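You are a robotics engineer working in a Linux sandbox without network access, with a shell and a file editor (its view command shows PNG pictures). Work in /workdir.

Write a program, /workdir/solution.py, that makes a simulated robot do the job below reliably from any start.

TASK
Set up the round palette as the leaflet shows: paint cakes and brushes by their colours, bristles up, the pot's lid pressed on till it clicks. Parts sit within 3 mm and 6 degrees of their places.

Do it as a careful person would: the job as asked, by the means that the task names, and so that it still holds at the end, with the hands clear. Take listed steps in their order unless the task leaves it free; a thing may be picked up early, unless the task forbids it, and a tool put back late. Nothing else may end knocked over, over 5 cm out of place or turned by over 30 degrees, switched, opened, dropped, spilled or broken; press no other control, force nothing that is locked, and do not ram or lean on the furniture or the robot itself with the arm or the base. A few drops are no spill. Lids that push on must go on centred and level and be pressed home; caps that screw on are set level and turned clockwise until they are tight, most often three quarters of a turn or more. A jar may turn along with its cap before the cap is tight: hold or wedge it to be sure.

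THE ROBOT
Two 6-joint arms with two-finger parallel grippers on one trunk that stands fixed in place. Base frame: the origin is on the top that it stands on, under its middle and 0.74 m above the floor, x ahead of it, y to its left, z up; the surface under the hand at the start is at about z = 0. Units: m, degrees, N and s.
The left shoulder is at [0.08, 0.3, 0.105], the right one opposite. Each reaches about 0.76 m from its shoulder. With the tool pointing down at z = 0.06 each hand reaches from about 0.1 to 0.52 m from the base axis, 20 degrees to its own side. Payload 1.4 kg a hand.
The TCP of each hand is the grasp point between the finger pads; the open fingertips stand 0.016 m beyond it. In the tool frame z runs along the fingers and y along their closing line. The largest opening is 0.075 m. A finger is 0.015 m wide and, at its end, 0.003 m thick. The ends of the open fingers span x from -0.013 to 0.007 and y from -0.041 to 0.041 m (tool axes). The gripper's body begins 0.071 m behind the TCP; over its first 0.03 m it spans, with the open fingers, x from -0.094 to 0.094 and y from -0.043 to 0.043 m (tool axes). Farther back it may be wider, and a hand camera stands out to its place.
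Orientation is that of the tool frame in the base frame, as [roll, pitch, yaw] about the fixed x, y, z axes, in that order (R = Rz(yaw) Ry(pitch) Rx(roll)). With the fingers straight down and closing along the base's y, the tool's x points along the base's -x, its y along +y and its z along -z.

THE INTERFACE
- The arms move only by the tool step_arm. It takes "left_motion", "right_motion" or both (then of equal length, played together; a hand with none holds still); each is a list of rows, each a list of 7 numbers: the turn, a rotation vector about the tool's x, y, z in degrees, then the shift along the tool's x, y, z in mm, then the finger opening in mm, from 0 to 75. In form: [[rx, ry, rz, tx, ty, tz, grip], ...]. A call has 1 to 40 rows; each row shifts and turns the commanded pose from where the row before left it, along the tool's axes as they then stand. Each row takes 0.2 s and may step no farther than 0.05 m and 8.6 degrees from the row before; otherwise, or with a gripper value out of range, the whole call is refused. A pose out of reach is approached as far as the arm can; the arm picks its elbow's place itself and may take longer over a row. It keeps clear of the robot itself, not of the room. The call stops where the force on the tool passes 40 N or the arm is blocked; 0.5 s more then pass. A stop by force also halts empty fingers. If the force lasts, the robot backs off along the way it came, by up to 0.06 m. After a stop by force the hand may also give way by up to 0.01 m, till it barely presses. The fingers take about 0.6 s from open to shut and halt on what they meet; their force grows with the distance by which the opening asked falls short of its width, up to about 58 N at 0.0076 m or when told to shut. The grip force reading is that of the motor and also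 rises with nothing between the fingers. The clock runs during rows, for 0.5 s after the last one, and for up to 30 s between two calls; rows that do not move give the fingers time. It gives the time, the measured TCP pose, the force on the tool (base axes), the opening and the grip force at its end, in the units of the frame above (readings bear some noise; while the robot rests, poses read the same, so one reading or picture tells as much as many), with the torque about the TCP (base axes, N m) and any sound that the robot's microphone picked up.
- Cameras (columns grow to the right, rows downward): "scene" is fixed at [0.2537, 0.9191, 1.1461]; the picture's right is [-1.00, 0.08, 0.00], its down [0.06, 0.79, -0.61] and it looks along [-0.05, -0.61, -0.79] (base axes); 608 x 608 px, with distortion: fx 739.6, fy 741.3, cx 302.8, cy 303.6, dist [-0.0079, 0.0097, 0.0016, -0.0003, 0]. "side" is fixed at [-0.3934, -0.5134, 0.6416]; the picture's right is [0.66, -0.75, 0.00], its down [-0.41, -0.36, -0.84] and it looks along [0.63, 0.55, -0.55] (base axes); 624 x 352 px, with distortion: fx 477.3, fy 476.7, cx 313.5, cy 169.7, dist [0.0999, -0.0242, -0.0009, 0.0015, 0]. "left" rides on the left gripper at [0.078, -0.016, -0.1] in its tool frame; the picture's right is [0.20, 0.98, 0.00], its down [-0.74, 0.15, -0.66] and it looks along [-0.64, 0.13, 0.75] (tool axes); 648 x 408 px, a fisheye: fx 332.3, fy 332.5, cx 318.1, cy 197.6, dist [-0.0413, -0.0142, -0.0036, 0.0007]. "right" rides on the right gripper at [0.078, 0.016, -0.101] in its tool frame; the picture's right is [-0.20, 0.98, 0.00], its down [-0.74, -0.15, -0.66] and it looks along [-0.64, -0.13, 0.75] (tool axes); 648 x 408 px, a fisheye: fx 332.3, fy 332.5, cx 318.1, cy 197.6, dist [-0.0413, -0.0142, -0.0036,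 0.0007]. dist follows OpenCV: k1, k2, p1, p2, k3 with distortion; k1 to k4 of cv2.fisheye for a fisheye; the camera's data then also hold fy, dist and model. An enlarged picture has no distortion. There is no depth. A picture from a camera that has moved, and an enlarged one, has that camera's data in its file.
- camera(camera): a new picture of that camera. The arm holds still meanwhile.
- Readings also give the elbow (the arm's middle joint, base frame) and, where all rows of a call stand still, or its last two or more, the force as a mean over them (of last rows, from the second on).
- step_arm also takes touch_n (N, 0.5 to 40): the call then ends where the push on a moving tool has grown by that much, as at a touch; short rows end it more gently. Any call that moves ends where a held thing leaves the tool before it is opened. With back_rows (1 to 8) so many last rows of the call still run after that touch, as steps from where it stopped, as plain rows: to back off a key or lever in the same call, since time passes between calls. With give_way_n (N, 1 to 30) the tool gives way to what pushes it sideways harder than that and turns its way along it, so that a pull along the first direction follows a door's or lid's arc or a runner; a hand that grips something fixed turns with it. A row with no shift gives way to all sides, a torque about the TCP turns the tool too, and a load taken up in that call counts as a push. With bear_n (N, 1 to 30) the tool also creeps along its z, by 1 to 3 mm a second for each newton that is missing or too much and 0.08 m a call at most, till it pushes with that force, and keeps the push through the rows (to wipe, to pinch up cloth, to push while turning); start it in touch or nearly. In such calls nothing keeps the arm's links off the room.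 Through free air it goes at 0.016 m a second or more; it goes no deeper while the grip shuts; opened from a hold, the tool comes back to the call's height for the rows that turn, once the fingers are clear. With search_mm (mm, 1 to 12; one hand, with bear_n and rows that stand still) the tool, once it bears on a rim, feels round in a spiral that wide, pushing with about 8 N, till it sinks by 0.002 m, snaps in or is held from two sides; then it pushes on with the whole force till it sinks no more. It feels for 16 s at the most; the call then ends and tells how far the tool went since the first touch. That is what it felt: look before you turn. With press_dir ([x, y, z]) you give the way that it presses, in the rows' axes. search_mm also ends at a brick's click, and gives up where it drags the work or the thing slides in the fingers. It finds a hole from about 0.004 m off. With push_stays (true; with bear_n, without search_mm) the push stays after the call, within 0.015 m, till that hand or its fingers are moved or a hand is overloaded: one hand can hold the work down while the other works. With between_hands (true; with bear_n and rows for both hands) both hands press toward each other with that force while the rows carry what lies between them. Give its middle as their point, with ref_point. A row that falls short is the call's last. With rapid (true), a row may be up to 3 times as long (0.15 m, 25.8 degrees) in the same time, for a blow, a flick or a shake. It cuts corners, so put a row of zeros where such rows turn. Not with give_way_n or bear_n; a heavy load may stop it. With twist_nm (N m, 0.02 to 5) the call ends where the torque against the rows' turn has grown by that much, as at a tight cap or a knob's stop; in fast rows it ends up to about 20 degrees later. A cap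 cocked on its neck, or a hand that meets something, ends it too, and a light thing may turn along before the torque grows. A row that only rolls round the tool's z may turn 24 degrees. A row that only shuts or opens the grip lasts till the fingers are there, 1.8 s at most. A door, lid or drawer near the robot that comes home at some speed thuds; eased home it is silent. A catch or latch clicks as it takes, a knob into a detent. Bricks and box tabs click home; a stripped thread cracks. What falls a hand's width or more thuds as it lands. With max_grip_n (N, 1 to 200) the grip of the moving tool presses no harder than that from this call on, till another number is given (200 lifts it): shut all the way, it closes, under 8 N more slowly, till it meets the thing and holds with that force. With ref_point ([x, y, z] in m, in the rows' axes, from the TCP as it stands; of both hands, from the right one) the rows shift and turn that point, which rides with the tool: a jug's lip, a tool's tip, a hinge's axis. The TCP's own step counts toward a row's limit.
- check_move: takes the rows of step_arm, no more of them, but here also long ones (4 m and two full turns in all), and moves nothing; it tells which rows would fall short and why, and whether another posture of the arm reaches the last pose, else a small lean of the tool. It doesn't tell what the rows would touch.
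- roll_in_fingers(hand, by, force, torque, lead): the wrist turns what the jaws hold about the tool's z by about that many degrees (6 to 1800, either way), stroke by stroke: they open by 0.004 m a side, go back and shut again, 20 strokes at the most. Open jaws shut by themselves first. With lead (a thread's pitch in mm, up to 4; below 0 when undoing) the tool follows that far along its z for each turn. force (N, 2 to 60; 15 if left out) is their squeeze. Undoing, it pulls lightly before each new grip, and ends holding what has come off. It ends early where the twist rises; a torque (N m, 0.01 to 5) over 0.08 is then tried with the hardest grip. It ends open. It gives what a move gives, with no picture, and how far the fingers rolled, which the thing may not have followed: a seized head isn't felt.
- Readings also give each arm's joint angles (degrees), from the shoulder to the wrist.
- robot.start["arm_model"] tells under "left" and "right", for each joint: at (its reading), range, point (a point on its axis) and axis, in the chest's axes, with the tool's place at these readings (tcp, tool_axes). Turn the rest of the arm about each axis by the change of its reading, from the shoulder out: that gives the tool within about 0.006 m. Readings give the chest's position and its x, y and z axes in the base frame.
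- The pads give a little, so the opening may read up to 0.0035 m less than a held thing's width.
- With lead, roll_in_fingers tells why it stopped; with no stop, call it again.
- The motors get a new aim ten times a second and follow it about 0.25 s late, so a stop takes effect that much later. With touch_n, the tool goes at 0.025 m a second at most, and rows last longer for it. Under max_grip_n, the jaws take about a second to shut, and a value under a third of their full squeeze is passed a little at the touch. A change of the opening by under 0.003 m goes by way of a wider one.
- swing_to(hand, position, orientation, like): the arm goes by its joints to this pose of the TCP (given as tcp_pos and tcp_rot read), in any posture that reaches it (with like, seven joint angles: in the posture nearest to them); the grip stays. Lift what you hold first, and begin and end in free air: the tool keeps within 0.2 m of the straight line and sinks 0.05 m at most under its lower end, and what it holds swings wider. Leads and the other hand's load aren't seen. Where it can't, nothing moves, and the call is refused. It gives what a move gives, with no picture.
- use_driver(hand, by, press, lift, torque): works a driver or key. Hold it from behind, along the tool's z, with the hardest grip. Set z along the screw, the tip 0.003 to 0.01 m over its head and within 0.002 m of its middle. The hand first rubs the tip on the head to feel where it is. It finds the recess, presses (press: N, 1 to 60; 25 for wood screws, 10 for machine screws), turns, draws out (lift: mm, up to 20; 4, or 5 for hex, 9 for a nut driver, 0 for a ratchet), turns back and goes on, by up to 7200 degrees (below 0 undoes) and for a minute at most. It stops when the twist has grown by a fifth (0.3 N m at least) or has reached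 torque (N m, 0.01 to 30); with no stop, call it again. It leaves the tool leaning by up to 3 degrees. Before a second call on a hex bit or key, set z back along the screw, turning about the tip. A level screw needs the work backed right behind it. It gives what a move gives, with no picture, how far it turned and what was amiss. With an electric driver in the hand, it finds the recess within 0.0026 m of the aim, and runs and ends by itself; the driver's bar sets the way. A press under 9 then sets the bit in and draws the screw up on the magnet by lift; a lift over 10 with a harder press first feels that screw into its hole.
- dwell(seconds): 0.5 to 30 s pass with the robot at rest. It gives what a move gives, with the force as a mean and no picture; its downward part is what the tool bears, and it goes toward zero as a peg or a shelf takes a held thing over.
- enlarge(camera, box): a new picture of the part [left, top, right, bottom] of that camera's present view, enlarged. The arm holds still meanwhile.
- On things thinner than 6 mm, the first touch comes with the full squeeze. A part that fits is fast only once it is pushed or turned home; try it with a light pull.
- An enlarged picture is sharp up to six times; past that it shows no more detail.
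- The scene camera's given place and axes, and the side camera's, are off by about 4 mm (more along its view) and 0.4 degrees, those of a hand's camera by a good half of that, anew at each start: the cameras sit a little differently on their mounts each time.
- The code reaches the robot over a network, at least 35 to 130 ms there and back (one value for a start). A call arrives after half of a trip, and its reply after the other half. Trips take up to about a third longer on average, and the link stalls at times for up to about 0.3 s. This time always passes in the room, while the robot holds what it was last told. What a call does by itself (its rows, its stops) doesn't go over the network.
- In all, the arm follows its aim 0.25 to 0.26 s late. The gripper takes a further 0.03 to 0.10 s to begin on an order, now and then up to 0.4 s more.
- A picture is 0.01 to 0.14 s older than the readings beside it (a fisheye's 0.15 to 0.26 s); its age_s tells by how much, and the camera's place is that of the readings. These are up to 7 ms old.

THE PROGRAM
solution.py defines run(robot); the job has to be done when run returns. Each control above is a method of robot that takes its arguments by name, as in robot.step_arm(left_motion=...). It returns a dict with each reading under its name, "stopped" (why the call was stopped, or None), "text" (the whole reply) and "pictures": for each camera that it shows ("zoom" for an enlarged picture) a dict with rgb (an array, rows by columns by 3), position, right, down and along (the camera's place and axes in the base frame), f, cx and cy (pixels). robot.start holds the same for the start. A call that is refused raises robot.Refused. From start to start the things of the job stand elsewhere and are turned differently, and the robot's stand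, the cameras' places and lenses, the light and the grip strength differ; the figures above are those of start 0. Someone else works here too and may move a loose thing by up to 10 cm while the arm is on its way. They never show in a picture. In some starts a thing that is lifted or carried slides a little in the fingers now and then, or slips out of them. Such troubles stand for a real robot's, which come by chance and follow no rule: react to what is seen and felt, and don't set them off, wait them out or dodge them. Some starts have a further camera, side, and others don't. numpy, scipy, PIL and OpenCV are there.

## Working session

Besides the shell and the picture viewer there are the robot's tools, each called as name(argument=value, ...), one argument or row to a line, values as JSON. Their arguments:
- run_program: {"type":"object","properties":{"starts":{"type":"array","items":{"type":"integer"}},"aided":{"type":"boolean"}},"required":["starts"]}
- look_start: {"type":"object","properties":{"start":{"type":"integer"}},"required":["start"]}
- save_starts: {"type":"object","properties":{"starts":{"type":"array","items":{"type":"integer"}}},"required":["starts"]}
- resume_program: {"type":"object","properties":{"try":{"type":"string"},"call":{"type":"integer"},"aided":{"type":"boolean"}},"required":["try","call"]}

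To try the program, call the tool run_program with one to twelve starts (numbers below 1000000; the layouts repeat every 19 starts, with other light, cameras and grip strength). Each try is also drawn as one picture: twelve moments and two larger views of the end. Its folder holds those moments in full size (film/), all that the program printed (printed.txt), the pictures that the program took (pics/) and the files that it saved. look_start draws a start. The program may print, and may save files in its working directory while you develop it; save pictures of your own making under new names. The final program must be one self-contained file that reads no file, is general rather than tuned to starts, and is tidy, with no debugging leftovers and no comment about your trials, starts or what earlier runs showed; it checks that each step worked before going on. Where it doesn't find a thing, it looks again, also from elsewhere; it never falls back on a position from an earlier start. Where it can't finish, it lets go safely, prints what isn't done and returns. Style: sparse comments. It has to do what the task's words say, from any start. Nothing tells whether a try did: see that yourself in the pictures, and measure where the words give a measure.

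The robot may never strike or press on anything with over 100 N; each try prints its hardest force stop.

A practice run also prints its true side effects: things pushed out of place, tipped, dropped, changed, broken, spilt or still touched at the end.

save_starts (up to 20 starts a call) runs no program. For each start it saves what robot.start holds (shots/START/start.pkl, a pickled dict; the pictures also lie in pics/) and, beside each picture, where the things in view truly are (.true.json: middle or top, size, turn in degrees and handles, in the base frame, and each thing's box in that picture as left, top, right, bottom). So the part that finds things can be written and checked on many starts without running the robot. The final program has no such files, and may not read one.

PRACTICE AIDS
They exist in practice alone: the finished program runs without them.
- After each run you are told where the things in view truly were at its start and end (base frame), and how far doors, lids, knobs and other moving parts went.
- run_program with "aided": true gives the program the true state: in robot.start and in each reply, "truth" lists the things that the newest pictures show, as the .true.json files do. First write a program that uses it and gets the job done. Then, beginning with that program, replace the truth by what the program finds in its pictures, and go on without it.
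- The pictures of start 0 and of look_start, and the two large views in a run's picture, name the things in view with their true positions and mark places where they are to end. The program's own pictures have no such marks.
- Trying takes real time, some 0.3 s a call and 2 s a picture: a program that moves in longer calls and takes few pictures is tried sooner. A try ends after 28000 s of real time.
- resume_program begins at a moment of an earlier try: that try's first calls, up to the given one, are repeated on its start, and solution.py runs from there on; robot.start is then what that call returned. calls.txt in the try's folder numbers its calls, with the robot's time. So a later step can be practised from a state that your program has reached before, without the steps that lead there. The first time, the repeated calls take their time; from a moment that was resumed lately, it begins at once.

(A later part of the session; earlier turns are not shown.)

```bash
cd /workdir; ls runs | tail -20; grep -n -E "INJECT|check palette|DOUBT|not in sight|not where" runs/017_start20/dev.log | head -60; cat runs/017_start20/printed.txt | head -60
```

```text
015_start15
015_start18
015_start21
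015_start25
015_start3
015_start9
016_start0
016_start12
016_start15
016_start18
016_start2
016_start20
016_start25
016_start9
017_start14
017_start15
017_start18
017_start20
017_start4
017_start9
1:INJECT PLAN {'pink cake': (2, 0.8251108310182211), 'yellow brush': (2, 0.9093079841905121), '': 0}
2:INJECT PALETTE [ 0.0036 -0.0507  0.    ] 5.821913829883091 call 7
3:  check palette 0.13 13 [ 1.677   2.7261 18.5182]
4:  check palette 0.13 30 [ -49.1184 -157.4951   44.4094]
47:INJECT DROP pink cake at [0.2468 0.0338 0.0624] call 96
50:  check palette 0.12 13 [ 0.9367  3.2627 19.4094]
51:  check palette 0.12 28 [ -48.0944 -157.5381   44.5117]
62:  check palette 0.97 370 [-3.4867 50.7056 -5.8559]
63:INJECT PALETTE [ 0.0047 -0.05    0.    ] 4.075037811161799 call 122
73:  check palette 0.57 132 [-4.7345 50.0427 -4.0383]
83:  check palette 0.04 10 [ 48.8519  97.4366 -45.3777]
84:  check palette 0.06 22 [-58.184  152.2668  15.4175]
87:  check palette 0.75 223 [-0.161  -0.0886  0.0555]
91:  check palette 0.76 225 [-0.0354 -0.0002  0.0026]
95:  check palette 0.75 223 [ 0.0157  0.0107 -0.0139]
99:  check palette 0.75 222 [ 0.0072  0.0024 -0.0011]
104:  check palette 0.75 223 [-0.006  -0.0052  0.0029]
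107:  check palette 0.94 276 [-0.0147  0.0067 -0.01  ]
109:  check palette 0.84 150 [ 0.0936  0.0363 -0.0107]
112:SETBACK red cake it is not where it was call 173
113:  check palette 0.84 150 [ 0.0044  0.0049 -0.0032]
123:  check palette 0.04 11 [ 27.1128 107.242   34.2595]
124:  check palette 0.05 20 [-35.8033 147.3429  71.5667]
129:SETBACK red cake it is not where it was call 199
130:  check palette 0.86 227 [-0.0948 -0.0521  0.0268]
147:  check palette 0.04 17 [ 43.5171  95.2217 -63.3992]
148:  check palette 0.05 20 [-31.5161 114.2474  23.6791]
165:  check palette 0.06 20 [ 1.1136 45.3796  1.7787]
166:  check palette 0.07 24 [ 1.7196 46.8821  0.8802]
183:  check palette 0.63 112 [ 0.2848  0.1141 -0.0679]
195:  check palette 0.92 152 [ 0.0184  0.0212 -0.0214]
198:  check palette 0.96 301 [-0.2034 -0.1059  0.0406]
202:  check palette 0.97 304 [-0.0301 -0.0037 -0.0033]
206:  check palette 0.97 303 [-0.001  -0.0015 -0.0012]
210:  check palette 0.97 304 [0.0004 0.0042 0.0007]
215:  check palette 0.97 303 [-0.0008 -0.0017 -0.0004]
218:  check palette 0.97 303 [ 0.0031  0.0019 -0.0004]
220:  check palette 0.89 176 [0.0087 0.0032 0.0309]
241:  check palette 0.97 326 [ 0.019  -0.0024 -0.0473]
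244:  check palette 0.89 252 [-0.0912 -0.0175  0.056 ]
248:  check palette 0.89 257 [-0.0031  0.0038 -0.0006]
252:  check palette 0.89 257 [-0.0005  0.0002 -0.0003]
256:  check palette 0.89 258 [ 0.0045 -0.001  -0.0014]
261:  check palette 0.89 256 [-0.0036 -0.0012  0.0009]
264:  check palette 0.97 297 [ 0.0395  0.0103 -0.0219]
266:  check palette 0.89 172 [ 0.0197 -0.0014  0.0245]
287:  check palette 0.97 326 [ 0.0352  0.005  -0.0583]
290:  check palette 0.89 252 [-0.0902 -0.0175  0.0579]
294:  check palette 0.89 256 [-0.0042  0.0033 -0.0007]
299:  check palette 0.89 253 [-0.0011 -0.0004  0.0012]
302:  check palette 0.97 303 [ 0.0606  0.0088 -0.0374]
304:  check palette 0.82 155 [0.004  0.0069 0.0398]
325:  check palette 0.97 325 [ 0.0278 -0.0008 -0.0589]
328:  check palette 0.89 255 [-0.0855 -0.0143  0.0546]
332:  check palette 0.89 252 [-0.0035 -0.0026  0.0026]
336:  check palette 0.88 251 [ 0.0009  0.0007 -0.0012]
340:  check palette 0.89 251 [-0.0017  0.0005  0.0005]
349:  check palette 0.04 15 [ 56.5592  86.477  -18.5229]
350:  check palette 0.07 29 [ 52.8203 139.3814 -38.7458]
353:  check palette 0.95 283 [ 0.0169 -0.0003 -0.0194]
pink cake: injected drop
red cake: it is not where it was
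red cake: it has been moved
red cake: it is not where it was
red cake: it is nowhere to be seen
red cake: it is nowhere to be seen
red cake: it is nowhere to be seen
red cake: it is not where it was
red cake: the palette is not in sight
red cake: the palette is not in sight
red cake: the palette is not in sight
red cake: it has been moved
red cake: it is not where it was
CAPPED
calls 1001 t 1830.8 real 2523 cpu 324
```

```bash
cd /workdir; wc -l src/*; cat build.sh; cat inj2.py; cat inj3.py; cat devwrap.py
```

```text
   203 src/a_base.py
   176 src/b_vision.py
   176 src/c_shapes.py
   282 src/d_arm.py
   167 src/e_room.py
   215 src/f_plan.py
   227 src/f_sight.py
   255 src/f_spot.py
   510 src/g_job.py
  2211 total
#!/bin/bash
# build.sh [final | extra.py ...]
cd /workdir
if [ "$1" = final ]; then cat src/*.py | grep -vE '^\s*dbg\(' > solution.py; else cat src/*.py "$@" devwrap.py > solution.py; fi
python3 -m py_compile solution.py && wc -l solution.py


# ---- development only: let go of some parts at lift-off or near the seat, to practise recovery ----
CAP=1000
_follow=Arm.follow; _inj={}
def _follow2(s,way,pace=1.0):
    if not _inj:
        rng=np.random.default_rng(int(np.asarray(s.robot.start['pictures']['scene']['rgb'],np.int64).sum())%100000)
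        names=[n+' cake' for n in rng.choice(RING,1)]+[n+' brush' for n in rng.choice(['blue','yellow','red'],1)]
        _inj.update({str(n):(int(rng.choice([1,2,2,2,3,4] if n!='lid' else [2,2,3])),rng.uniform(.7,1.05)) for n in names}); _inj['']=0; dbg('INJECT PLAN',_inj)
    if s.held is not None and _inj.get(s.held.name):
        n,f=_inj[s.held.name]; _inj[s.held.name]=(n-1,f) if n>1 else 0
        if n==1:
            _follow(s,way[:max(1,int(len(way)*f))],pace); dbg('INJECT DROP',s.held.name,'at',apply(s.tool@s.grasp,s.held.middle),'call',REC.n)
            s.grip(2*s.held.radius+.012); s.grip(0); dbg('  width',s.width)
            raise Setback('injected drop')
    return _follow(s,way,pace)
Arm.follow=_follow2


# ---- development only: misplace the palette in the program's mind, as if it had been moved ----
_find,_seat,_chk=Job.find_palette,Job.seat,Sight.check_palette; _st=dict(find=0,seat=0,arm=False)
def _rng(s): return np.random.default_rng(int(np.asarray(s.robot.start['pictures']['scene']['rgb'],np.int64).sum())%100000+7)
def _shift(room,rng):
    d=rng.uniform(.04,.1)*heading(rng.choice([-90,90])+rng.uniform(-15,15)); a=rng.uniform(-15,15)
    room.move_palette(room.palette@pose(d,about(2,a))); dbg('INJECT PALETTE',d,a,'call',REC.n)
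def _find2(s):
    _find(s); _st['find']+=1; rng=_rng(s)
    if _st['find']==1 and rng.uniform()<.4: _shift(s.room,rng)
def _seat2(s,arm,put):
    _st['seat']+=1; rng=_rng(s); rng.uniform(); _st['arm']=_st['seat']==rng.integers(1,13); _seat(s,arm,put)
def _chk2(s,last=None):
    r=_chk(s,last)
    if _st['arm']: _st['arm']=False; _shift(s.room,_rng(s))
    return r
Job.find_palette,Job.seat,Sight.check_palette=_find2,_seat2,_chk2


# ---- development wrapper ----
import pickle as _pickle, traceback as _tb, time as _time
_LOG=open('dev.log','w')
CAP=globals().get('CAP',1100)
class _Cap(BaseException): pass
def dbg(*a):
    with np.printoptions(precision=4,suppress=True,linewidth=200): print(*a,file=_LOG,flush=True)
def _lean(r):
    r=dict(r); r['pictures']={c:{k:v for k,v in p.items() if k!='rgb'} for c,p in (r.get('pictures') or {}).items()}; return r
class _Rec:
    def __init__(s,robot):
        s._r=robot; s.start=robot.start; s.Refused=robot.Refused; s.n=0; s.t=0; s.truth=robot.start.get('truth')
        s.f=open('rec.pkl','wb') if getattr(robot,'replay',False) is not True else None
        s.g=open('state.pkl','wb') if s.f else None
        if s.f: _pickle.dump(('start',None,_lean(robot.start)),s.f)
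    def __getattr__(s,name):
        def call(**k):
            s.n+=1
            if s.n>CAP: raise _Cap()
            try: r=getattr(s._r,name)(**k)
            except s.Refused as e:
                dbg('REFUSED',name,e)
                if s.f: _pickle.dump((name,k,str(e)),s.f); s.f.flush()
                raise
            if s.f: _pickle.dump((name,k,_lean(r)),s.f); s.f.flush()
            s.t=r.get('t',s.t)
            if r.get('truth'): s.truth=r['truth']
            if r.get('stopped'): dbg('STOPPED call',s.n,r['stopped'])
            if name=='step_arm' and any(w in r['text'] for w in('heard','click','thud','crack','out of reach','short')): dbg('TEXT call',s.n,[l for l in r['text'].split('\n') if not l.startswith(('left_','right_','t:','chest'))],r.get('sound'))
            return r
        return call
def _dump(sight,view,kind):
    if not REC.g: return
    room=sight.room
    d=dict(n=REC.n,kind=kind,T=view.T,lens=getattr(view,'lens',None),palette=room.palette,board=room.board,fixes=dict(sight.fixes),known=list(sight.known),
      parts=[{k:getattr(p,k) for k in('T','last','rack','placed','sure','tumbled','clicked','tries')} for p in room.parts],
      arms=[dict(q=a.q,rest=a.rest,lash=a.lash,width=a.width,opening=a.opening,reading=a.reading,grasp=a.grasp,held=a.held and a.held.name,state=a.cal.state,mount=a.cal.mount,n=len(a.cal.sightings)) for a in room.arms])
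    _pickle.dump(d,REC.g); REC.g.flush()
_snap,_over=Sight.snap,Sight.overview
def _snap2(s,arm,P=None):
    v=_snap(s,arm,P); _dump(s,v,arm.hand); return v
def _over2(s,camera,P=None):
    v=_over(s,camera,P); _dump(s,v,camera); return v
Sight.snap,Sight.overview=_snap2,_over2
_run=run
def run(robot):
    global REC
    REC=_Rec(robot); t=_time.time()
    try: _run(REC)
    except _Cap: print('CAPPED')
    except Exception: dbg(_tb.format_exc()); print(_tb.format_exc()[-600:])
    print('calls',REC.n,'t',REC.t,'real %.0f'%(_time.time()-t),'cpu %.0f'%_time.process_time())
```

```bash
cd /workdir; sed -n 45,200p runs/017_start20/dev.log | cut -c1-200
```

```text
  gripped 0.0284 [ 0.3981  0.0557 -0.6723] [ 0.3 -0.6 -0.7]
  held 0.88 [-0.1122 -0.1747 -0.0539  0.0053 -0.1408  0.0005] 0.0284
INJECT DROP pink cake at [0.2468 0.0338 0.0624] call 96
  width 0.0
SETBACK pink cake injected drop call 98
  check palette 0.12 13 [ 0.9367  3.2627 19.4094]
  check palette 0.12 28 [ -48.0944 -157.5381   44.5117]
found pink cake (array([0.2458, 0.0336, 0.0172]), 'tilt 4') ['0.96', '0.96'] 1
  examine pink cake 0.77 colour 0.3 [0.2462 0.0328 0.0197] 0.0
  orient pink cake [0.0233 0.015 ] call 110
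===== pink cake call 110 cost 6 ('right', True, 0.044, array([ 68.,  37.,  74.,  66.,  -1., -92.]), array([20., 33., 80., 66., -1., 13.]))
  confirm pink cake 0.82 colour 0.4 [0.6051 0.3167 0.0028] 0.1
  confirm pink cake 0.83 colour 0.4 [-0.6378  0.305  -0.2197] 0.1
  lower 9.4 [-0.1831 -0.3398  9.4386] [-1.  -0.5  1.1]
  lower -0.0 [ 0.2053  0.4593 -0.3704] [ 0.3 -0.7  0.1]
  gripped 0.0286 [ 0.5543  0.8962 -0.2817] [-0.4 -0.1  0. ]
  held 0.95 [-0.5132 -0.0981 -0.1291  0.035  -0.313   0.0007] 0.0286
  check palette 0.97 370 [-3.4867 50.7056 -5.8559]
INJECT PALETTE [ 0.0047 -0.05    0.    ] 4.075037811161799 call 122
  held 0.86 [-1.3377 -0.4151  0.0544  0.0005  0.1098  0.0018] 0.0286
  palette 0.97 182 [-1.1323 -1.0446 -0.5074 -0.1143  0.0205  1.6216]
  off [ 3.0065 -1.8386 23.0937] call 124
  held 0.88 [ 0.1271  0.2445 -0.0518 -0.0036 -1.6679 -0.0034] 0.0286
  palette 0.96 178 [-1.5363 -0.1719 -0.2352 -0.1651  0.0317  1.7487]
  off [ 0.5193 -0.6305 10.1377] call 126
  lower -0.7 [0.0545 0.5289 0.1713] [-0.9  0.   0.4]
  palette 0.97 189 [-1.3589 -0.6184  0.1158 -0.11    0.0208  1.7344]
  seated pink cake 0.72 30 [-0.6508  0.3582  0.103 ] tilt 0.7 colour 0.5 call 130
  check palette 0.57 132 [-4.7345 50.0427 -4.0383]
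found red cake (array([ 0.2659, -0.4574,  0.0199]), 'tilt 0') ['0.94', '0.48', '0.40'] 1
  examine red cake 0.95 colour 0.4 [ 0.2651 -0.4575  0.02  ] 0.0
===== red cake call 137 cost 5 ('right', True, 0.044, array([-23.,  -5., 130.,  54.,   0., -33.]), array([ 39.,  34.,  78.,  67.,  -1., -52.]))
  confirm red cake 0.88 colour 0.3 [ 0.8147 -0.1129 -0.3292] 0.1
  confirm red cake 0.90 colour 0.6 [ 0.2275  0.1278 -0.1717] 0.1
  lower 7.5 [ 0.7393 -0.9079  7.3128] [0.5 0.2 0.6]
  lower -0.0 [-0.3371  0.009  -0.1498] [ 0.2 -1.3  0.4]
  gripped 0.0288 [-0.2289  0.1681 -0.6479] [-0.2  1.   0.1]
  held 0.89 [-0.0609 -0.45    0.1506 -0.0253  1.0797  0.0021] 0.0288
  check palette 0.04 10 [ 48.8519  97.4366 -45.3777]
  check palette 0.06 22 [-58.184  152.2668  15.4175]
  held 0.94 [ 0.7214  0.2103 -0.133   0.0116 -0.4065 -0.0004] 0.0288
  palette 0.09 10 [-1.2332 -1.2501  0.318   0.0503  0.0704  0.0131]
  check palette 0.75 223 [-0.161  -0.0886  0.0555]
  off [ 1.7894  0.0294 22.1337] call 152
  held 0.91 [ 0.2866 -0.0252  0.2247  0.0135 -0.2478 -0.    ] 0.0288
  palette 0.07 6 [ 0.4485  0.544   0.1713  0.1036 -0.0546  0.0373]
  check palette 0.76 225 [-0.0354 -0.0002  0.0026]
  off [-1.557  -2.7598 10.432 ] call 155
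  held 0.89 [-0.2773 -0.3295  0.0627  0.0123 -0.3217  0.0002] 0.0288
  palette 0.07 7 [-0.4515 -0.116   0.8797  0.0824  0.0197  0.071 ]
  check palette 0.75 223 [ 0.0157  0.0107 -0.0139]
  off [ 1.1924  1.5488 10.1241] call 158
  held 0.93 [ 0.1765  0.3287  0.0218  0.0108 -0.3411 -0.0005] 0.0288
  palette 0.05 4 [-0.2111  0.2534  0.3329  0.0059  0.0222 -0.0112]
  check palette 0.75 222 [ 0.0072  0.0024 -0.0011]
  off [-0.4394 -0.9489 11.3837] call 161
  lower 2.4 [-0.4376 -0.2721  3.6901] [ 0.7 -0.3  0.9]
  lower -0.7 [-0.4372 -0.3048 -0.9102] [-0.9 -0.2 -0.3]
  palette 0.08 10 [-0.0889 -0.5563  0.6675  0.051   0.0002  0.0754]
  check palette 0.75 223 [-0.006  -0.0052  0.0029]
  seated red cake 0.28 15 [ 1.8762 -4.04   -0.3597] tilt 0.5 colour 1.5 call 167
  palette 0.09 24 [ 0.1671 -0.8333 -0.7876 -0.0173 -0.0655 -0.045 ]
  check palette 0.94 276 [-0.0147  0.0067 -0.01  ]
  palette 0.10 22 [2.0533 0.9539 0.3859 0.0487 0.032  0.0919]
  check palette 0.84 150 [ 0.0936  0.0363 -0.0107]
  examine red cake 0.33 colour 1.5 [ 0.3904 -0.1232  0.0199] 0.0
unfound red cake (array([ 0.3913, -0.1214,  0.0247]), 'tilt 32') ['0.29', '0.36'] 2
SETBACK red cake it is not where it was call 173
  check palette 0.84 150 [ 0.0044  0.0049 -0.0032]
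unfound red cake (array([ 0.2875, -0.3224,  0.0225]), 'tilt 77') ['0.23', '-inf', '0.39', '0.42'] 1
found red cake (array([ 0.4003, -0.0795,  0.0256]), 'tilt 31') ['0.79', '-inf'] 1
  examine red cake 0.00 colour 4.2 [ 0.4016 -0.0862  0.0258] 31.2
found red cake (array([ 0.3031, -0.3403,  0.0261]), 'tilt 83') ['0.28', '0.44', '0.12', '0.52'] 2
  orient red cake [0.015 0.015] call 186
===== red cake call 186 cost 145 ('right', False, 0.044, array([  3.,  15., 112.,  65.,  -6., -16.]), array([-82., -15., 141.,  48., -41., -81.]))
  confirm red cake 0.08 colour 4.6 [-0.4708 -3.2182 -0.0289] 0.0
unfound red cake False [] 1
SETBACK red cake it has been moved call 188
  check palette 0.04 11 [ 27.1128 107.242   34.2595]
  check palette 0.05 20 [-35.8033 147.3429  71.5667]
unfound red cake False [] 1
found red cake (array([ 0.4003, -0.0795,  0.0255]), 'tilt 31') ['0.69'] 1
  examine red cake 0.01 colour 4.2 [ 0.4022 -0.0867  0.0259] 29.3
unfound red cake (array([ 0.3923, -0.1234,  0.0258]), 'tilt 33') ['0.30'] 2
SETBACK red cake it is not where it was call 199
  check palette 0.86 227 [-0.0948 -0.0521  0.0268]
unfound red cake False [] 1
unfound red cake (array([ 0.3994, -0.0803,  0.0268]), 'tilt 31') ['0.54', '0.54'] 1
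unfound red cake (array([ 0.3996, -0.08  ,  0.026 ]), 'tilt 30') ['0.51', '0.51'] 1
unfound red cake (array([ 0.4009, -0.0786,  0.0249]), 'tilt 33') ['0.50', '0.50', '0.06'] 1
unfound red cake False [] 1
unfound red cake (array([ 0.2969, -0.3016,  0.0445]), 'tilt 80') ['0.47', '-inf', '0.04', '-inf'] 1
unfound red cake (array([ 0.3901, -0.1229,  0.028 ]), 'tilt 34') ['0.37'] 1
unfound red cake False [] 1
unfound red cake False [] 1
unfound red cake (array([ 0.2961, -0.3   ,  0.0426]), 'tilt 80') ['0.34', '0.29'] 1
unfound red cake (array([ 0.2863, -0.2915,  0.0461]), 'tilt 88') ['0.30'] 1
unfound red cake False [] 1
unfound red cake False [] 1
unfound red cake False [] 1
unfound red cake (array([ 0.3914, -0.122 ,  0.0273]), 'tilt 31') ['-inf', '-inf', '-inf', '-inf', '-0.07'] 14
SETBACK red cake it is nowhere to be seen call 231
  check palette 0.04 17 [ 43.5171  95.2217 -63.3992]
  check palette 0.05 20 [-31.5161 114.2474  23.6791]
unfound red cake (array([ 0.2977, -0.3201,  0.0234]), 'tilt 76') ['0.26', '0.35', '0.41'] 1
unfound red cake (array([ 0.4003, -0.0795,  0.0255]), 'tilt 31') ['0.54', '0.54'] 1
unfound red cake (array([ 0.3996, -0.08  ,  0.026 ]), 'tilt 30') ['0.52', '0.51'] 1
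unfound red cake (array([ 0.4   , -0.0794,  0.0262]), 'tilt 33') ['0.50', '0.49'] 1
unfound red cake False [] 1
unfound red cake (array([ 0.3056, -0.5764,  0.0251]), 'tilt 37') ['0.16', '0.30', '0.05'] 1
unfound red cake (array([ 0.389 , -0.1232,  0.0293]), 'tilt 93') ['0.37'] 1
unfound red cake False [] 1
unfound red cake False [] 1
unfound red cake (array([ 0.2958, -0.3   ,  0.044 ]), 'tilt 81') ['0.34', '0.23'] 1
unfound red cake (array([ 0.2914, -0.2949,  0.041 ]), 'tilt 87') ['0.44'] 1
unfound red cake False [] 1
unfound red cake False [] 1
unfound red cake (array([ 0.3843, -0.1361,  0.0331]), 'tilt 23') ['0.38', '0.47', '0.35'] 1
unfound red cake (array([ 0.3914, -0.122 ,  0.0269]), 'tilt 33') ['-inf', '0.06', '0.04', '-inf'] 14
SETBACK red cake it is nowhere to be seen call 264
  check palette 0.06 20 [ 1.1136 45.3796  1.7787]
  check palette 0.07 24 [ 1.7196 46.8821  0.8802]
unfound red cake (array([ 0.2844, -0.3201,  0.0233]), 'tilt 79') ['0.27', '-inf', '0.36'] 1
unfound red cake (array([ 0.4002, -0.0795,  0.0257]), 'tilt 31') ['0.53', '0.53'] 1
unfound red cake (array([ 0.4005, -0.0792,  0.0247]), 'tilt 30') ['0.51', '0.51'] 1
unfound red cake (array([ 0.4009, -0.0786,  0.025 ]), 'tilt 34') ['0.50', '0.51'] 1
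unfound red cake False [] 1
unfound red cake (array([ 0.3935, -0.1254,  0.034 ]), 'tilt 10') ['0.49', '0.38'] 1
unfound red cake (array([ 0.3913, -0.1223,  0.0262]), 'tilt 34') ['0.36'] 1
unfound red cake False [] 1
unfound red cake False [] 1
unfound red cake False [] 1
unfound red cake (array([ 0.328 , -0.3178,  0.0295]), 'tilt 82') ['-inf', '-inf', '0.46', '0.27'] 1
unfound red cake False [] 1
unfound red cake False [] 1
unfound red cake (array([ 0.2656, -0.5701,  0.0312]), 'tilt 85') ['0.33'] 1
unfound red cake (array([ 0.3921, -0.1222,  0.0257]), 'tilt 31') ['-inf', '0.21', '-inf', '-inf', '-inf'] 14
SETBACK red cake it is nowhere to be seen call 297
  check palette 0.63 112 [ 0.2848  0.1141 -0.0679]
unfound orange cake False [] 1
found orange cake (array([ 0.1659, -0.4479,  0.0114]), 'tilt 32') ['0.86'] 1
  examine orange cake 0.00 colour 4.7 [ 0.1674 -0.4474  0.0111] 31.1
found orange cake (array([ 0.1939, -0.5156,  0.0134]), 'tilt 33') ['0.84'] 2
===== orange cake call 306 cost 31 ('right', True, 0.044, array([-55., -18., 140.,  51.,  -7., -49.]), array([ 58.,  25.,  97.,  57.,  23., -82.]))
  confirm orange cake 0.95 colour 0.4 [1.364  1.5606 0.1632] 0.6
  confirm orange cake 0.83 colour 0.4 [-0.5859 -0.4835  0.1397] 0.2
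  lower 7.8 [-0.6526  0.8788  7.5735] [ 0.7 -0.3  1.5]
  lower -0.0 [ 0.5481  0.0649 -0.3928] [ 0.1 -0.1  1.2]
  gripped 0.0288 [ 0.6911  0.3256 -0.394 ] [-0.4 -0.2  0.4]
  held 0.82 [ 0.6879  0.0592 -0.9169  0.0159 -1.187   0.008 ] 0.0288
  check palette 0.92 152 [ 0.0184  0.0212 -0.0214]
  held 0.83 [ 0.528  -0.2089  0.1471 -0.0481 -0.1194 -0.0224] 0.0288
  palette 0.08 17 [ 0.6463  3.4203  2.3741 -0.0472  0.0599 -0.274 ]
  check palette 0.96 301 [-0.2034 -0.1059  0.0406]
  off [-0.2311 -0.3384 22.1801] call 320
  held 0.81 [ 0.3959  0.3033  0.4411 -0.0183 -0.2004 -0.0083] 0.0288
```

```bash
cd /workdir; cat src/g_job.py
```

```text
# The job

def aimed(tool, grasp, goal):
    """The tool's pose nearest to the given one that brings a held part to a goal."""
    R = align((tool @ grasp)[:3, 2], goal[:3, 2]) @ tool[:3, :3]
    return pose(goal[:3, 3] - R @ grasp[:3, 3], R)


class Job:
    GRIP = 25

    def __init__(self, robot):
        self.robot = robot
        self.arms = [Arm(robot, hand) for hand in ('right', 'left')]
        self.steps = kit()
        self.parts = sum(self.steps, [])
        self.room = Room(self.arms, self.parts)
        self.sight = Sight(robot, self.room)
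        self.finder = Finder(self.room)
        self.planner = Planner(self.room)
        self.parked = set()
        self.upset = False

    def travel(self, arm, q, headroom=0.075):
        way = self.room.route(arm, q, headroom)
        if way is None:
            raise Setback('no clear way')
        self.parked.discard(arm)
        arm.follow(way, 0.7 if arm.held else 0.9)

    def park(self, arm, most=60):
        """Tucks an arm in, turned as far outward as the room allows."""
        q = self.room.TUCKED + np.outer(np.arange(most, -1, -10) * SIDE[arm.hand], np.eye(6)[0])
        room = self.room.clearance(arm, q)[1]
        arm.rest = q[np.argmax(room > min(0.04, room.max() - 0.001))]
        self.travel(arm, arm.rest, 0.09)
        self.parked.add(arm)

    def use(self, arm):
        """Parks all arms but this one."""
        for other in self.arms:
            if other is not arm and other not in self.parked:
                self.park(other)

    def find_palette(self):
        sight, room = self.sight, self.room
        sight.forget()
        views = [] if room.board is not None else [View(self.robot.start['pictures'][camera]) for camera in sight.fixes]
        for view in views:
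            sight.mask_robot(view)
        if views:
            sight.find_board(views)
        for most in (60, 100, 20):
            for arm in self.arms:
                self.park(arm, most)
            sight.find_board(views + [sight.overview(camera) for camera in sight.fixes])
            sight.known = [camera for camera in sight.fixes if sight.register(camera)]
            if sight.known:
                views = [sight.overview(camera) for camera in sight.known]
                room.board = track(views, board_model, room.board, [0.02, 0.03, 1e-5, 1e-3, 1e-3, 2], (20, 12, 6, 3, 2)).T
                return
        raise Setback('the palette was not found')

    def calibrate(self, arm):
        """Looks at the palette from postures that differ as much as can be."""
        self.use(arm)
        sight, seen = self.sight, []
        weights = np.array([1.5, 1.5, 1, 1, 1.5, 0.6])
        for _ in range(16):
            known = len(arm.cal.sightings)
            q, _ = sight.outlooks(arm, self.room.palette[:3, 3], 0.2, 0.32, 0.1 if known > 2 else 0.13, 0.035, 1500)
            if len(q):
                novelty = np.min([length((q - old) * weights) for old in seen], 0) if seen else 0
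                seen.append(q[np.argmax(novelty - 0.3 * length((q - arm.q) * weights))])
                self.travel(arm, seen[-1], 0.11)
                sight.calibrate(arm, sight.snap(arm), rough=known < 5)
            if len(arm.cal.sightings) == 4 and arm.cal.sigma[1, 0] > 0.001:
                sight.find_fingers(arm)
            if len(arm.cal.sightings) >= 10:
                return
        raise Setback('the %s hand could not be calibrated' % arm.hand)

    # Looking for parts

    def look(self, target, near=0.19, far=0.26, before=(), facing=Z):
        """Brings a hand's camera to see a point from the side it faces, apart from the views before; gives its arm."""
        arms = sorted(self.arms, key=lambda arm: length(arm.base[:3, 3] - target) + 0.08 * (arm in self.parked))
        for (more, aside, margin), arm in itertools.product(((0, 0.2, 0.025), (0.06, 0.7, 0.02), (0.2, 0.7, 0.012)), arms):
            q, ray = self.sight.outlooks(arm, target, near, far + more, margin=margin, count=1000, aside=aside)
            cost = length(q - arm.q) + (2 if facing is Z else 10) * angle(ray, -facing)
            for view in before:
                cost += 12 * (40 - angle(ray, target - view.eye)).clip(0)
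            for k in np.argsort(cost)[:3]:
                self.use(arm)
                if self.room.route(arm, q[k], tries=10) is not None:
                    self.travel(arm, q[k])
                    return arm
        return None

    def tour(self, first=None):
        """Views of the whole table, from the fixed cameras and then from the hands; those near a point first."""
        room = self.room

        def ordered(P):
            return P if first is None else P[np.argsort(length(P - first))]
        self.use(None)
        for centre in ordered(apply(room.board, grid([0], [-0.38, 0, 0.38], [0]))):
            for camera in self.sight.known:
                yield self.sight.overview(camera, centre + grid([-0.22, 0.22], [-0.2, 0.2], [0]))
        stops = [(x, side * y, 0) for side in (-1, 1) for x, y in ((-0.13, 0.2), (0.1, 0.22), (0.08, 0.44), (-0.12, 0.44))]
        stops += [(-0.1, 0, 0), (0.12, 0, 0)] if first is not None else []
        for target in ordered(apply(room.board, np.array(stops))):
            arm = self.look(target, 0.26, 0.33)
            if arm:
                yield self.sight.snap(arm)

    def survey(self):
        """Finds all parts: the big ones first, and the rest once more when their rivals are known."""
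        views = list(self.tour())
        for part in 2 * sorted(self.parts, key=lambda part: -part.radius * part.height):
            if part.T is None and self.finder.find(part, views):
                part.sure = not part.slim and self.finder.stood(part, part.T) is not None

    def search(self, part):
        """Looks for a lost part, first round where it was last seen."""
        views = []
        last = self.room.palette[:3, 3] if part.last is None else part.last * [1, 1, 0]
        arm = self.look(last, 0.27, 0.34)
        for view in itertools.chain([self.sight.snap(arm)] if arm else [], self.tour(last)):
            views.append(view)
            if self.finder.find(part, views[-1:], 0.6):
                return
        if not self.finder.find(part, views, 0.25):
            raise Setback('it is nowhere to be seen')

    def examine(self, part):
        """Measures a part's pose from two sides."""
        views = []
        for _ in range(2):
            arm = self.look(part.centre, before=views)
            if arm:
                views.append(self.sight.snap(arm))
                if self.room.level(part.centre) == FLOOR:
                    self.sight.anchor(views[-1])
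        if self.finder.witnesses(part, part.T, views, 0.4):
            fit = self.finder.refine(part, views, part.T, (14, 9, 5, 3, 2))
            colour = unlike(self.finder.colour(part, fit.T, views), part.tint)
            dbg('  examine', part.name, '%.2f' % fit.share, 'colour %.1f' % colour, apply(fit.T, part.middle), '%.1f' % angle(fit.T[:3, 2], Z))
            part.lose()
            if fit.share > 0.6 and colour < 3.5:
                self.finder.note(part, fit.T)
            elif not self.finder.find(part, views, 0.4):
                part.ghosts.append(part.last)
                raise Setback('it is not where it was')
        if not part.slim and (part.tumbled or angle(part.T[:3, 2], Z) > 55):
            self.orient(part)
        part.sure = True

    def orient(self, part):
        """Tells a tipped part's hollow top from its underside."""
        poses = [part.T, part.flipped(part.T)]
        scores = [0.015, 0.015]
        for k, T in enumerate(poses):
            arm = self.look(part.centre, 0.15, 0.24, facing=T[:3, 2]) if T[2, 2] > -0.3 else None
            if arm:
                view = self.sight.snap(arm, part.hull(margin=0.012))
                fit = self.finder.fit(part, [view], T, [0.002] * 3 + [6] * 3, (24, 16, 10, 6, 3, 2))
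                if fit.share > 0.4 and angle(view.eye - part.centre, fit.T[:3, 2]) < 72:
                    scores[k] = self.finder.hollowness(part, fit.T, view)
        dbg('  orient', part.name, np.array(scores), 'call', REC.n)
        part.T = poses[int(np.argmax(scores))]

    # Handling parts

    def lower(self, arm, goal, way=Z, past=0.0):
        """Goes down to a pose in short stages, till it is there or held up; gives the way that is left."""
        while True:
            wanted = max((arm.tool - goal)[:3, 3] @ way - 0.009, -past)
            wanted = wanted if wanted > 0.002 else -past
            arm.move(shifted(goal, wanted * way), 0.25)
            left = (arm.tool - goal)[:3, 3] @ way
            dbg('  lower %.1f' % (wanted * 1e3), (arm.tool - goal)[:3, 3] * 1e3, arm.force)
            if left > wanted + 0.0035 or wanted <= 0 or arm.balked:
                return left

    def clear_of_ground(self, arm, T, opening):
        """A tool pose, raised as far as the fingers need."""
        return shifted(T, max(0.0003 - self.room.clearance(arm, arm.solve(T[None]), opening, False)[0][0], 0) * Z)

    @staticmethod
    def heed_balk(arm):
        if arm.balked:
            arm.berth += 0.002
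            raise Setback("the hand would meet the arm's base")

    def take(self, part, plan):
        arm, pick, up = plan.arm, plan.pick, upward(plan.pick)
        self.use(arm)
        arm.opening, arm.heard = plan.opening, ''
        self.travel(arm, arm.solve(shifted(pick, Planner.HOVER * up)))
        for height in (Planner.HOVER, 0.024 if part.name == 'pot' else 0.016):
            if height < Planner.HOVER:
                arm.move(shifted(pick, height * up), 0.4)
            self.heed_balk(arm)
            centre, axis, view = part.centre, part.T[:3, 2], self.sight.snap(arm)
            if not self.finder.confirm(part, view):
                part.lose()
                self.finder.find(part, [view], 0.55)
                raise Setback('it has been moved')
            pick = pose(part.centre, align(axis, part.T[:3, 2])) @ shifted(pick, -centre)
            if length(part.centre - centre) > 0.01 or self.room.clearance(arm, arm.solve(pick[None]), but=part)[1][0] < -0.002:
                raise Setback('it has been shifted')
        pick = self.clear_of_ground(arm, pick, plan.opening)
        left = self.lower(arm, pick, up)
        self.heed_balk(arm)
        if left > 0.003:
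            part.sure = False
            raise Setback('the fingers did not get round it')
        if apart(arm.tool, pick)[0] > 0.0012:
            arm.move(pick, 0.2)
        arm.grip(0, self.GRIP)
        arm.step(arm.still(2))
        dbg('  gripped', arm.width, (arm.tool - pick)[:3, 3] * 1e3, arm.force)
        if abs(arm.width + 0.001 - 2 * part.radius) > 0.003:
            arm.grip(plan.opening)
            part.sure = False
            raise Setback('the grasp missed')
        arm.held, arm.grasp = part, inv(arm.tool) @ part.T
        arm.grasp[1, 3] -= apply(arm.grasp, part.middle)[1]
        arm.retreat(0.025 * Z)
        self.regard(arm)

    def regard(self, arm, P=None):
        """Checks that a part is still held, and how; gives the view."""
        view = self.sight.snap(arm, P)
        if not arm.holds() or not self.finder.held(arm, view):
            raise Setback('it is not held properly')
        return view

    def release(self, arm):
        part = arm.held
        part.T = arm.tool @ arm.grasp
        arm.grip(2 * part.radius + Planner.PLAY)
        arm.held, part.sure = None, False
        standing = part.slim and abs(part.T[2, 2]) > 0.7
        arm.retreat(-0.04 * arm.tool[:3, 2] if standing else Planner.HOVER * upward(arm.tool))

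    def set_aside(self, arm, put=None):
        """Sets the held part down with the tool turned and placed as put, or else right below where it is."""
        part, start = arm.held, arm.tool if put is None else put

        def goal():
            T = start @ arm.grasp
            centre = apply(T, part.middle)
            T = shifted(start, (self.room.level(centre) + part.drop(T[:3, 2]) - centre[2]) * Z)
            return self.clear_of_ground(arm, T, 2 * part.radius + Planner.PLAY)
        if put is not None:
            self.travel(arm, arm.solve(shifted(goal(), 0.02 * Z)), 0.05)
            self.finder.held(arm, self.sight.snap(arm))
        if self.lower(arm, goal()) > 0.008 and put is not None:
            self.planner.spurned.append((arm, put))
            raise Setback('something is in the way')
        self.release(arm)
        part.tumbled = part.slim or angle(part.T[:3, 2], Z) > 45
        part.lose()
        part.sure = self.finder.find(part, [self.sight.snap(arm)]) and not part.tumbled \
            and self.finder.stood(part, part.T) is not None

    def shelve(self, arm):
        """Sets the held part down on a free spot, first drawing it well out of its seat."""
        part = arm.held
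        if length((part.T - self.room.palette @ part.seat)[:2, 3]) < 0.015:
            arm.retreat((part.depth + 0.015) * Z)
        self.finder.held(arm, self.sight.snap(arm))
        self.set_aside(arm, self.planner.shelving(arm, part))

    def aim(self, arm, goal, offset, hover):
        """Brings the held part just over its seat, or an offset from it; gives the seat and the tool's goal."""
        part = arm.held
        for turn in range(4):
            seat = self.room.palette @ part.seat
            view = self.regard(arm, drum(seat @ pose(0.03 * Z), 0.035, 0.045) if part.slim else None)
            seat = self.sight.follow_palette(view) @ part.seat
            goal = aimed(goal, arm.grasp, shifted(seat, offset))
            off = (part.T - seat)[:3, 3] - offset
            dbg('  off', off * 1e3, 'call', REC.n)
            if length(off[:2]) > 0.012:
                self.travel(arm, arm.solve(shifted(goal, (part.depth + 2 * hover) * Z)), 0.05)
            elif turn and length(off[:2]) < 0.0012 or turn == 3:
                break
            else:
                arm.move(shifted(goal, (part.depth + hover) * Z), 0.3)
        return seat, goal

    def seat(self, arm, put):
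        """Sets the held part into its seat, trying a little to each side if it does not go in."""
        part, room = arm.held, self.room
        opening, hover = 2 * part.radius + Planner.PLAY, 0.004 if part.slim else 0.005
        self.sight.check_palette()
        goal = aimed(put, arm.grasp, room.palette @ part.seat)
        if self.planner.strain(arm, goal[None], opening, part, part.depth + 0.02)[0] > 70:
            cost, puts = self.planner.seating(arm, part, inv(arm.grasp)[None])
            shift, turn = apart(goal, put)
            if cost[0] < np.inf:
                goal = puts[0]
            elif shift > 0.003 or turn > 2:
                raise Setback('it cannot be set in as it is held')
        self.travel(arm, arm.solve(shifted(goal, (part.depth + (0.008 if part.slim else 0.016)) * Z)), 0.05)
        across = unit(goal[:3, 1] * [1, 1, 0])
        ahead = np.cross(across, Z)
        for offset in 0.002 * np.array([0 * Z, 0 * Z, ahead, -ahead, across, -across, 2 * ahead, -2 * ahead]):
            seat, goal = self.aim(arm, goal, offset, hover)
            stop = self.clear_of_ground(arm, goal, opening)
            raised = (stop - goal)[2, 3]
            if raised > Planner.SINK + 0.001 or room.clearance(arm, arm.solve(stop[None]), opening, False)[1][0] < -0.002:
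                raise Setback('it has slid too far in the fingers')
            left = raised + self.lower(arm, stop, past=0.0007)
            if left < (raised + part.depth) / 2:
                break
            arm.retreat((part.depth + hover + 0.002 - left) * Z)
        else:
            raise Setback('it did not go in')
        self.release(arm)
        part.placed = part.sure = self.finder.seated(part, self.sight.anchor(self.sight.snap(arm)))
        part.T = room.palette @ part.seat
        part.clicked = arm.heard_click()

    def press(self, lid):
        """Presses the lid down with the fingertips till it is heard to click."""
        plan, centre = self.planner.pressing(lid), lid.centre
        if plan.cost == np.inf:
            raise Setback('it cannot be reached from above')
        arm = plan.arm
        self.planner.spurned.append((arm, plan.put))
        self.use(arm)
        arm.opening, arm.heard = plan.opening, ''
        self.travel(arm, arm.solve(shifted(plan.put, 0.015 * Z)))
        if not self.finder.confirm(lid, self.sight.snap(arm)) or length(lid.centre - centre) > 0.006:
            lid.placed = lid.sure = False
            raise Setback('it is not on the pot')
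        top = shifted(plan.put, lid.centre - centre)
        arm.move(shifted(top, 0.005 * Z), 0.3, 0.0012)
        idle = arm.force[2]
        for _ in range(16):
            lid.clicked = arm.heard_click()
            stopped = arm.nudge(-0.002 * Z)
            dbg('  press', (arm.tool - top)[:3, 3] * 1e3, arm.force, arm.heard)
            if lid.clicked or stopped or arm.force[2] - idle > 26:
                break
        arm.retreat(0.03 * Z)
        lid.clicked = arm.heard_click()
        lid.T = self.room.palette @ lid.seat
        if not lid.clicked:
            lid.placed = lid.tries % 2 == 0
            raise Setback('it did not click')

    def recover(self):
        """Frees the hands after a setback, setting down what they hold."""
        for arm in self.arms:
            for elsewhere in (True, True, False):
                part = arm.held
                if part is not None:
                    arm.step(arm.still(1))
                    part.T = arm.tool @ arm.grasp
                    if arm.holds():
                        self.attempt(part.name, self.shelve if elsewhere else self.set_aside, arm)
                    else:
                        arm.held, part.tumbled = None, True
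                        part.lose()
                        arm.grip(2 * part.radius + Planner.PLAY)
            if self.room.lowest(arm, arm.q) < 0.05:
                arm.retreat(Planner.HOVER * upward(arm.tool))

    def locate(self, part):
        """Makes sure of a part's pose, and notes if it is in its seat."""
        if part.T is None:
            self.search(part)
        if not part.sure:
            self.examine(part)
            seat = self.room.palette @ part.seat
            if length(part.centre - apply(seat, part.middle)) < 0.0025 and angle(part.T[:3, 2], Z) < 4:
                part.T, part.placed = seat, True

    def carry(self, part, plan):
        dbg('=====', part.name, 'call', REC.n, 'cost %.0f' % plan.cost, plan.arm and (plan.arm.hand, plan.final, round(float(plan.opening), 3), plan.arm.solve(plan.pick).round(), plan.arm.solve(plan.put).round()))
        self.planner.spurned.append((plan.arm, plan.pick))
        self.take(part, plan)
        self.planner.spurned[-1] = (plan.arm, plan.put)
        if plan.final:
            self.seat(plan.arm, plan.put)
        else:
            self.set_aside(plan.arm, plan.put)
        self.planner.spurned.pop()

    def make_room(self, part):
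        """Moves aside the nearest loose part that may bar the fingers' way."""
        others = [other for other in self.room.loose() if other is not part and not other.placed]
        for other in sorted(others, key=lambda other: length(other.centre - part.centre)):
            if length(other.centre - part.centre) < other.height + 0.06:
                self.locate(other)
                plan = self.planner.plan(other, early=True)
                if plan.cost < np.inf:
                    return self.carry(other, plan)

    def advance(self, part):
        """Takes a part one step nearer to being done."""
        self.recover()
        if self.upset:
            self.upset = not self.sight.check_palette()
        if part.placed:
            return self.press(part)
        self.locate(part)
        if not part.placed:
            plan = self.planner.plan(part)
            if plan.cost < np.inf:
                return self.carry(part, plan)
            part.sure = False
            for arm in self.arms:
                arm.berth = max(arm.berth - 0.002, -0.006)
            if part.tries % 2 == 0:
                self.make_room(part)
            raise Setback('there is no way to grasp it')

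    def attempt(self, subject, action, *arguments):
        """Runs an action; False if it met with a setback."""
        try:
            action(*arguments)
            return True
        except (Setback, self.robot.Refused, np.linalg.LinAlgError) as setback:
            print('%s: %s' % (subject, setback))
            self.upset = True
            dbg('SETBACK', subject, setback, 'call', REC.n)
            return False

    def install(self, part):
        self.planner.spurned = []
        for arm in self.arms:
            arm.berth = 0.0
        for _ in range(min(part.tries, 7)):
            if part.ready and not part.done:
                part.tries -= 1
                self.attempt(part.name, self.advance, part)

    def review(self):
        """Checks that all that has been set in is still in its seat. A pot goes by its lid once that has clicked."""
        sight, room = self.sight, self.room

        def unproven(parts, view):
            sight.anchor(view)
            return [part for part in parts if not (self.finder.witnesses(part, part.T, [view], 0.5) and self.finder.seated(part, view))]
        self.recover()
        self.use(None)
        covered = [part.pot for part in self.parts if isinstance(part, Lid) and part.done]
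        doubtful = [part for part in self.parts if part.placed and part not in covered]
        for camera in sight.known:
            doubtful = unproven(doubtful, sight.overview(camera, drum(room.palette, 0.13, 0.03)))
        while doubtful:
            part, views = doubtful[0], []
            while part in doubtful and len(views) < 2:
                arm = self.look(part.centre, before=views)
                if not arm:
                    break
                views.append(sight.snap(arm))
                doubtful = unproven(doubtful, views[-1])
            if part in doubtful:
                doubtful.remove(part)
                part.placed = part.sure = not views or part.clicked
                dbg('DOUBT', part.name, len(views))

    def prepare(self):
        """Finds the palette and calibrates the arms by it, which holds only if it stays where it is."""
        self.find_palette()
        before = self.room.palette
        for arm in self.arms:
            self.calibrate(arm)
        self.use(None)
        self.sight.check_palette()
        if apart(before, self.room.palette)[0] > 0.002:
            raise Setback('the palette has been moved')

    def work(self):
        for stage in (self.prepare, self.survey):
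            if not any(self.attempt('getting ready', stage) for _ in range(3)):
                return
        due = []
        for step in self.steps:
            due += step
            for _ in range(3):
                for part in due:
                    self.install(part)
                self.attempt('review', self.review)
                if not any(part.ready and part.tries and not part.done for part in due):
                    break

    def withdraw(self):
        """Lets go of what is held, and clears the hands away."""
        self.attempt('letting go', self.recover)
        for arm in self.arms:
            if arm not in self.parked:
                self.attempt('parking', self.park, arm)


def run(robot):
    job = Job(robot)
    job.work()
    job.withdraw()
    left = [part.name for part in job.parts if not part.done]
    print('Not done: ' + ', '.join(left) if left else 'The palette is set up.')
```

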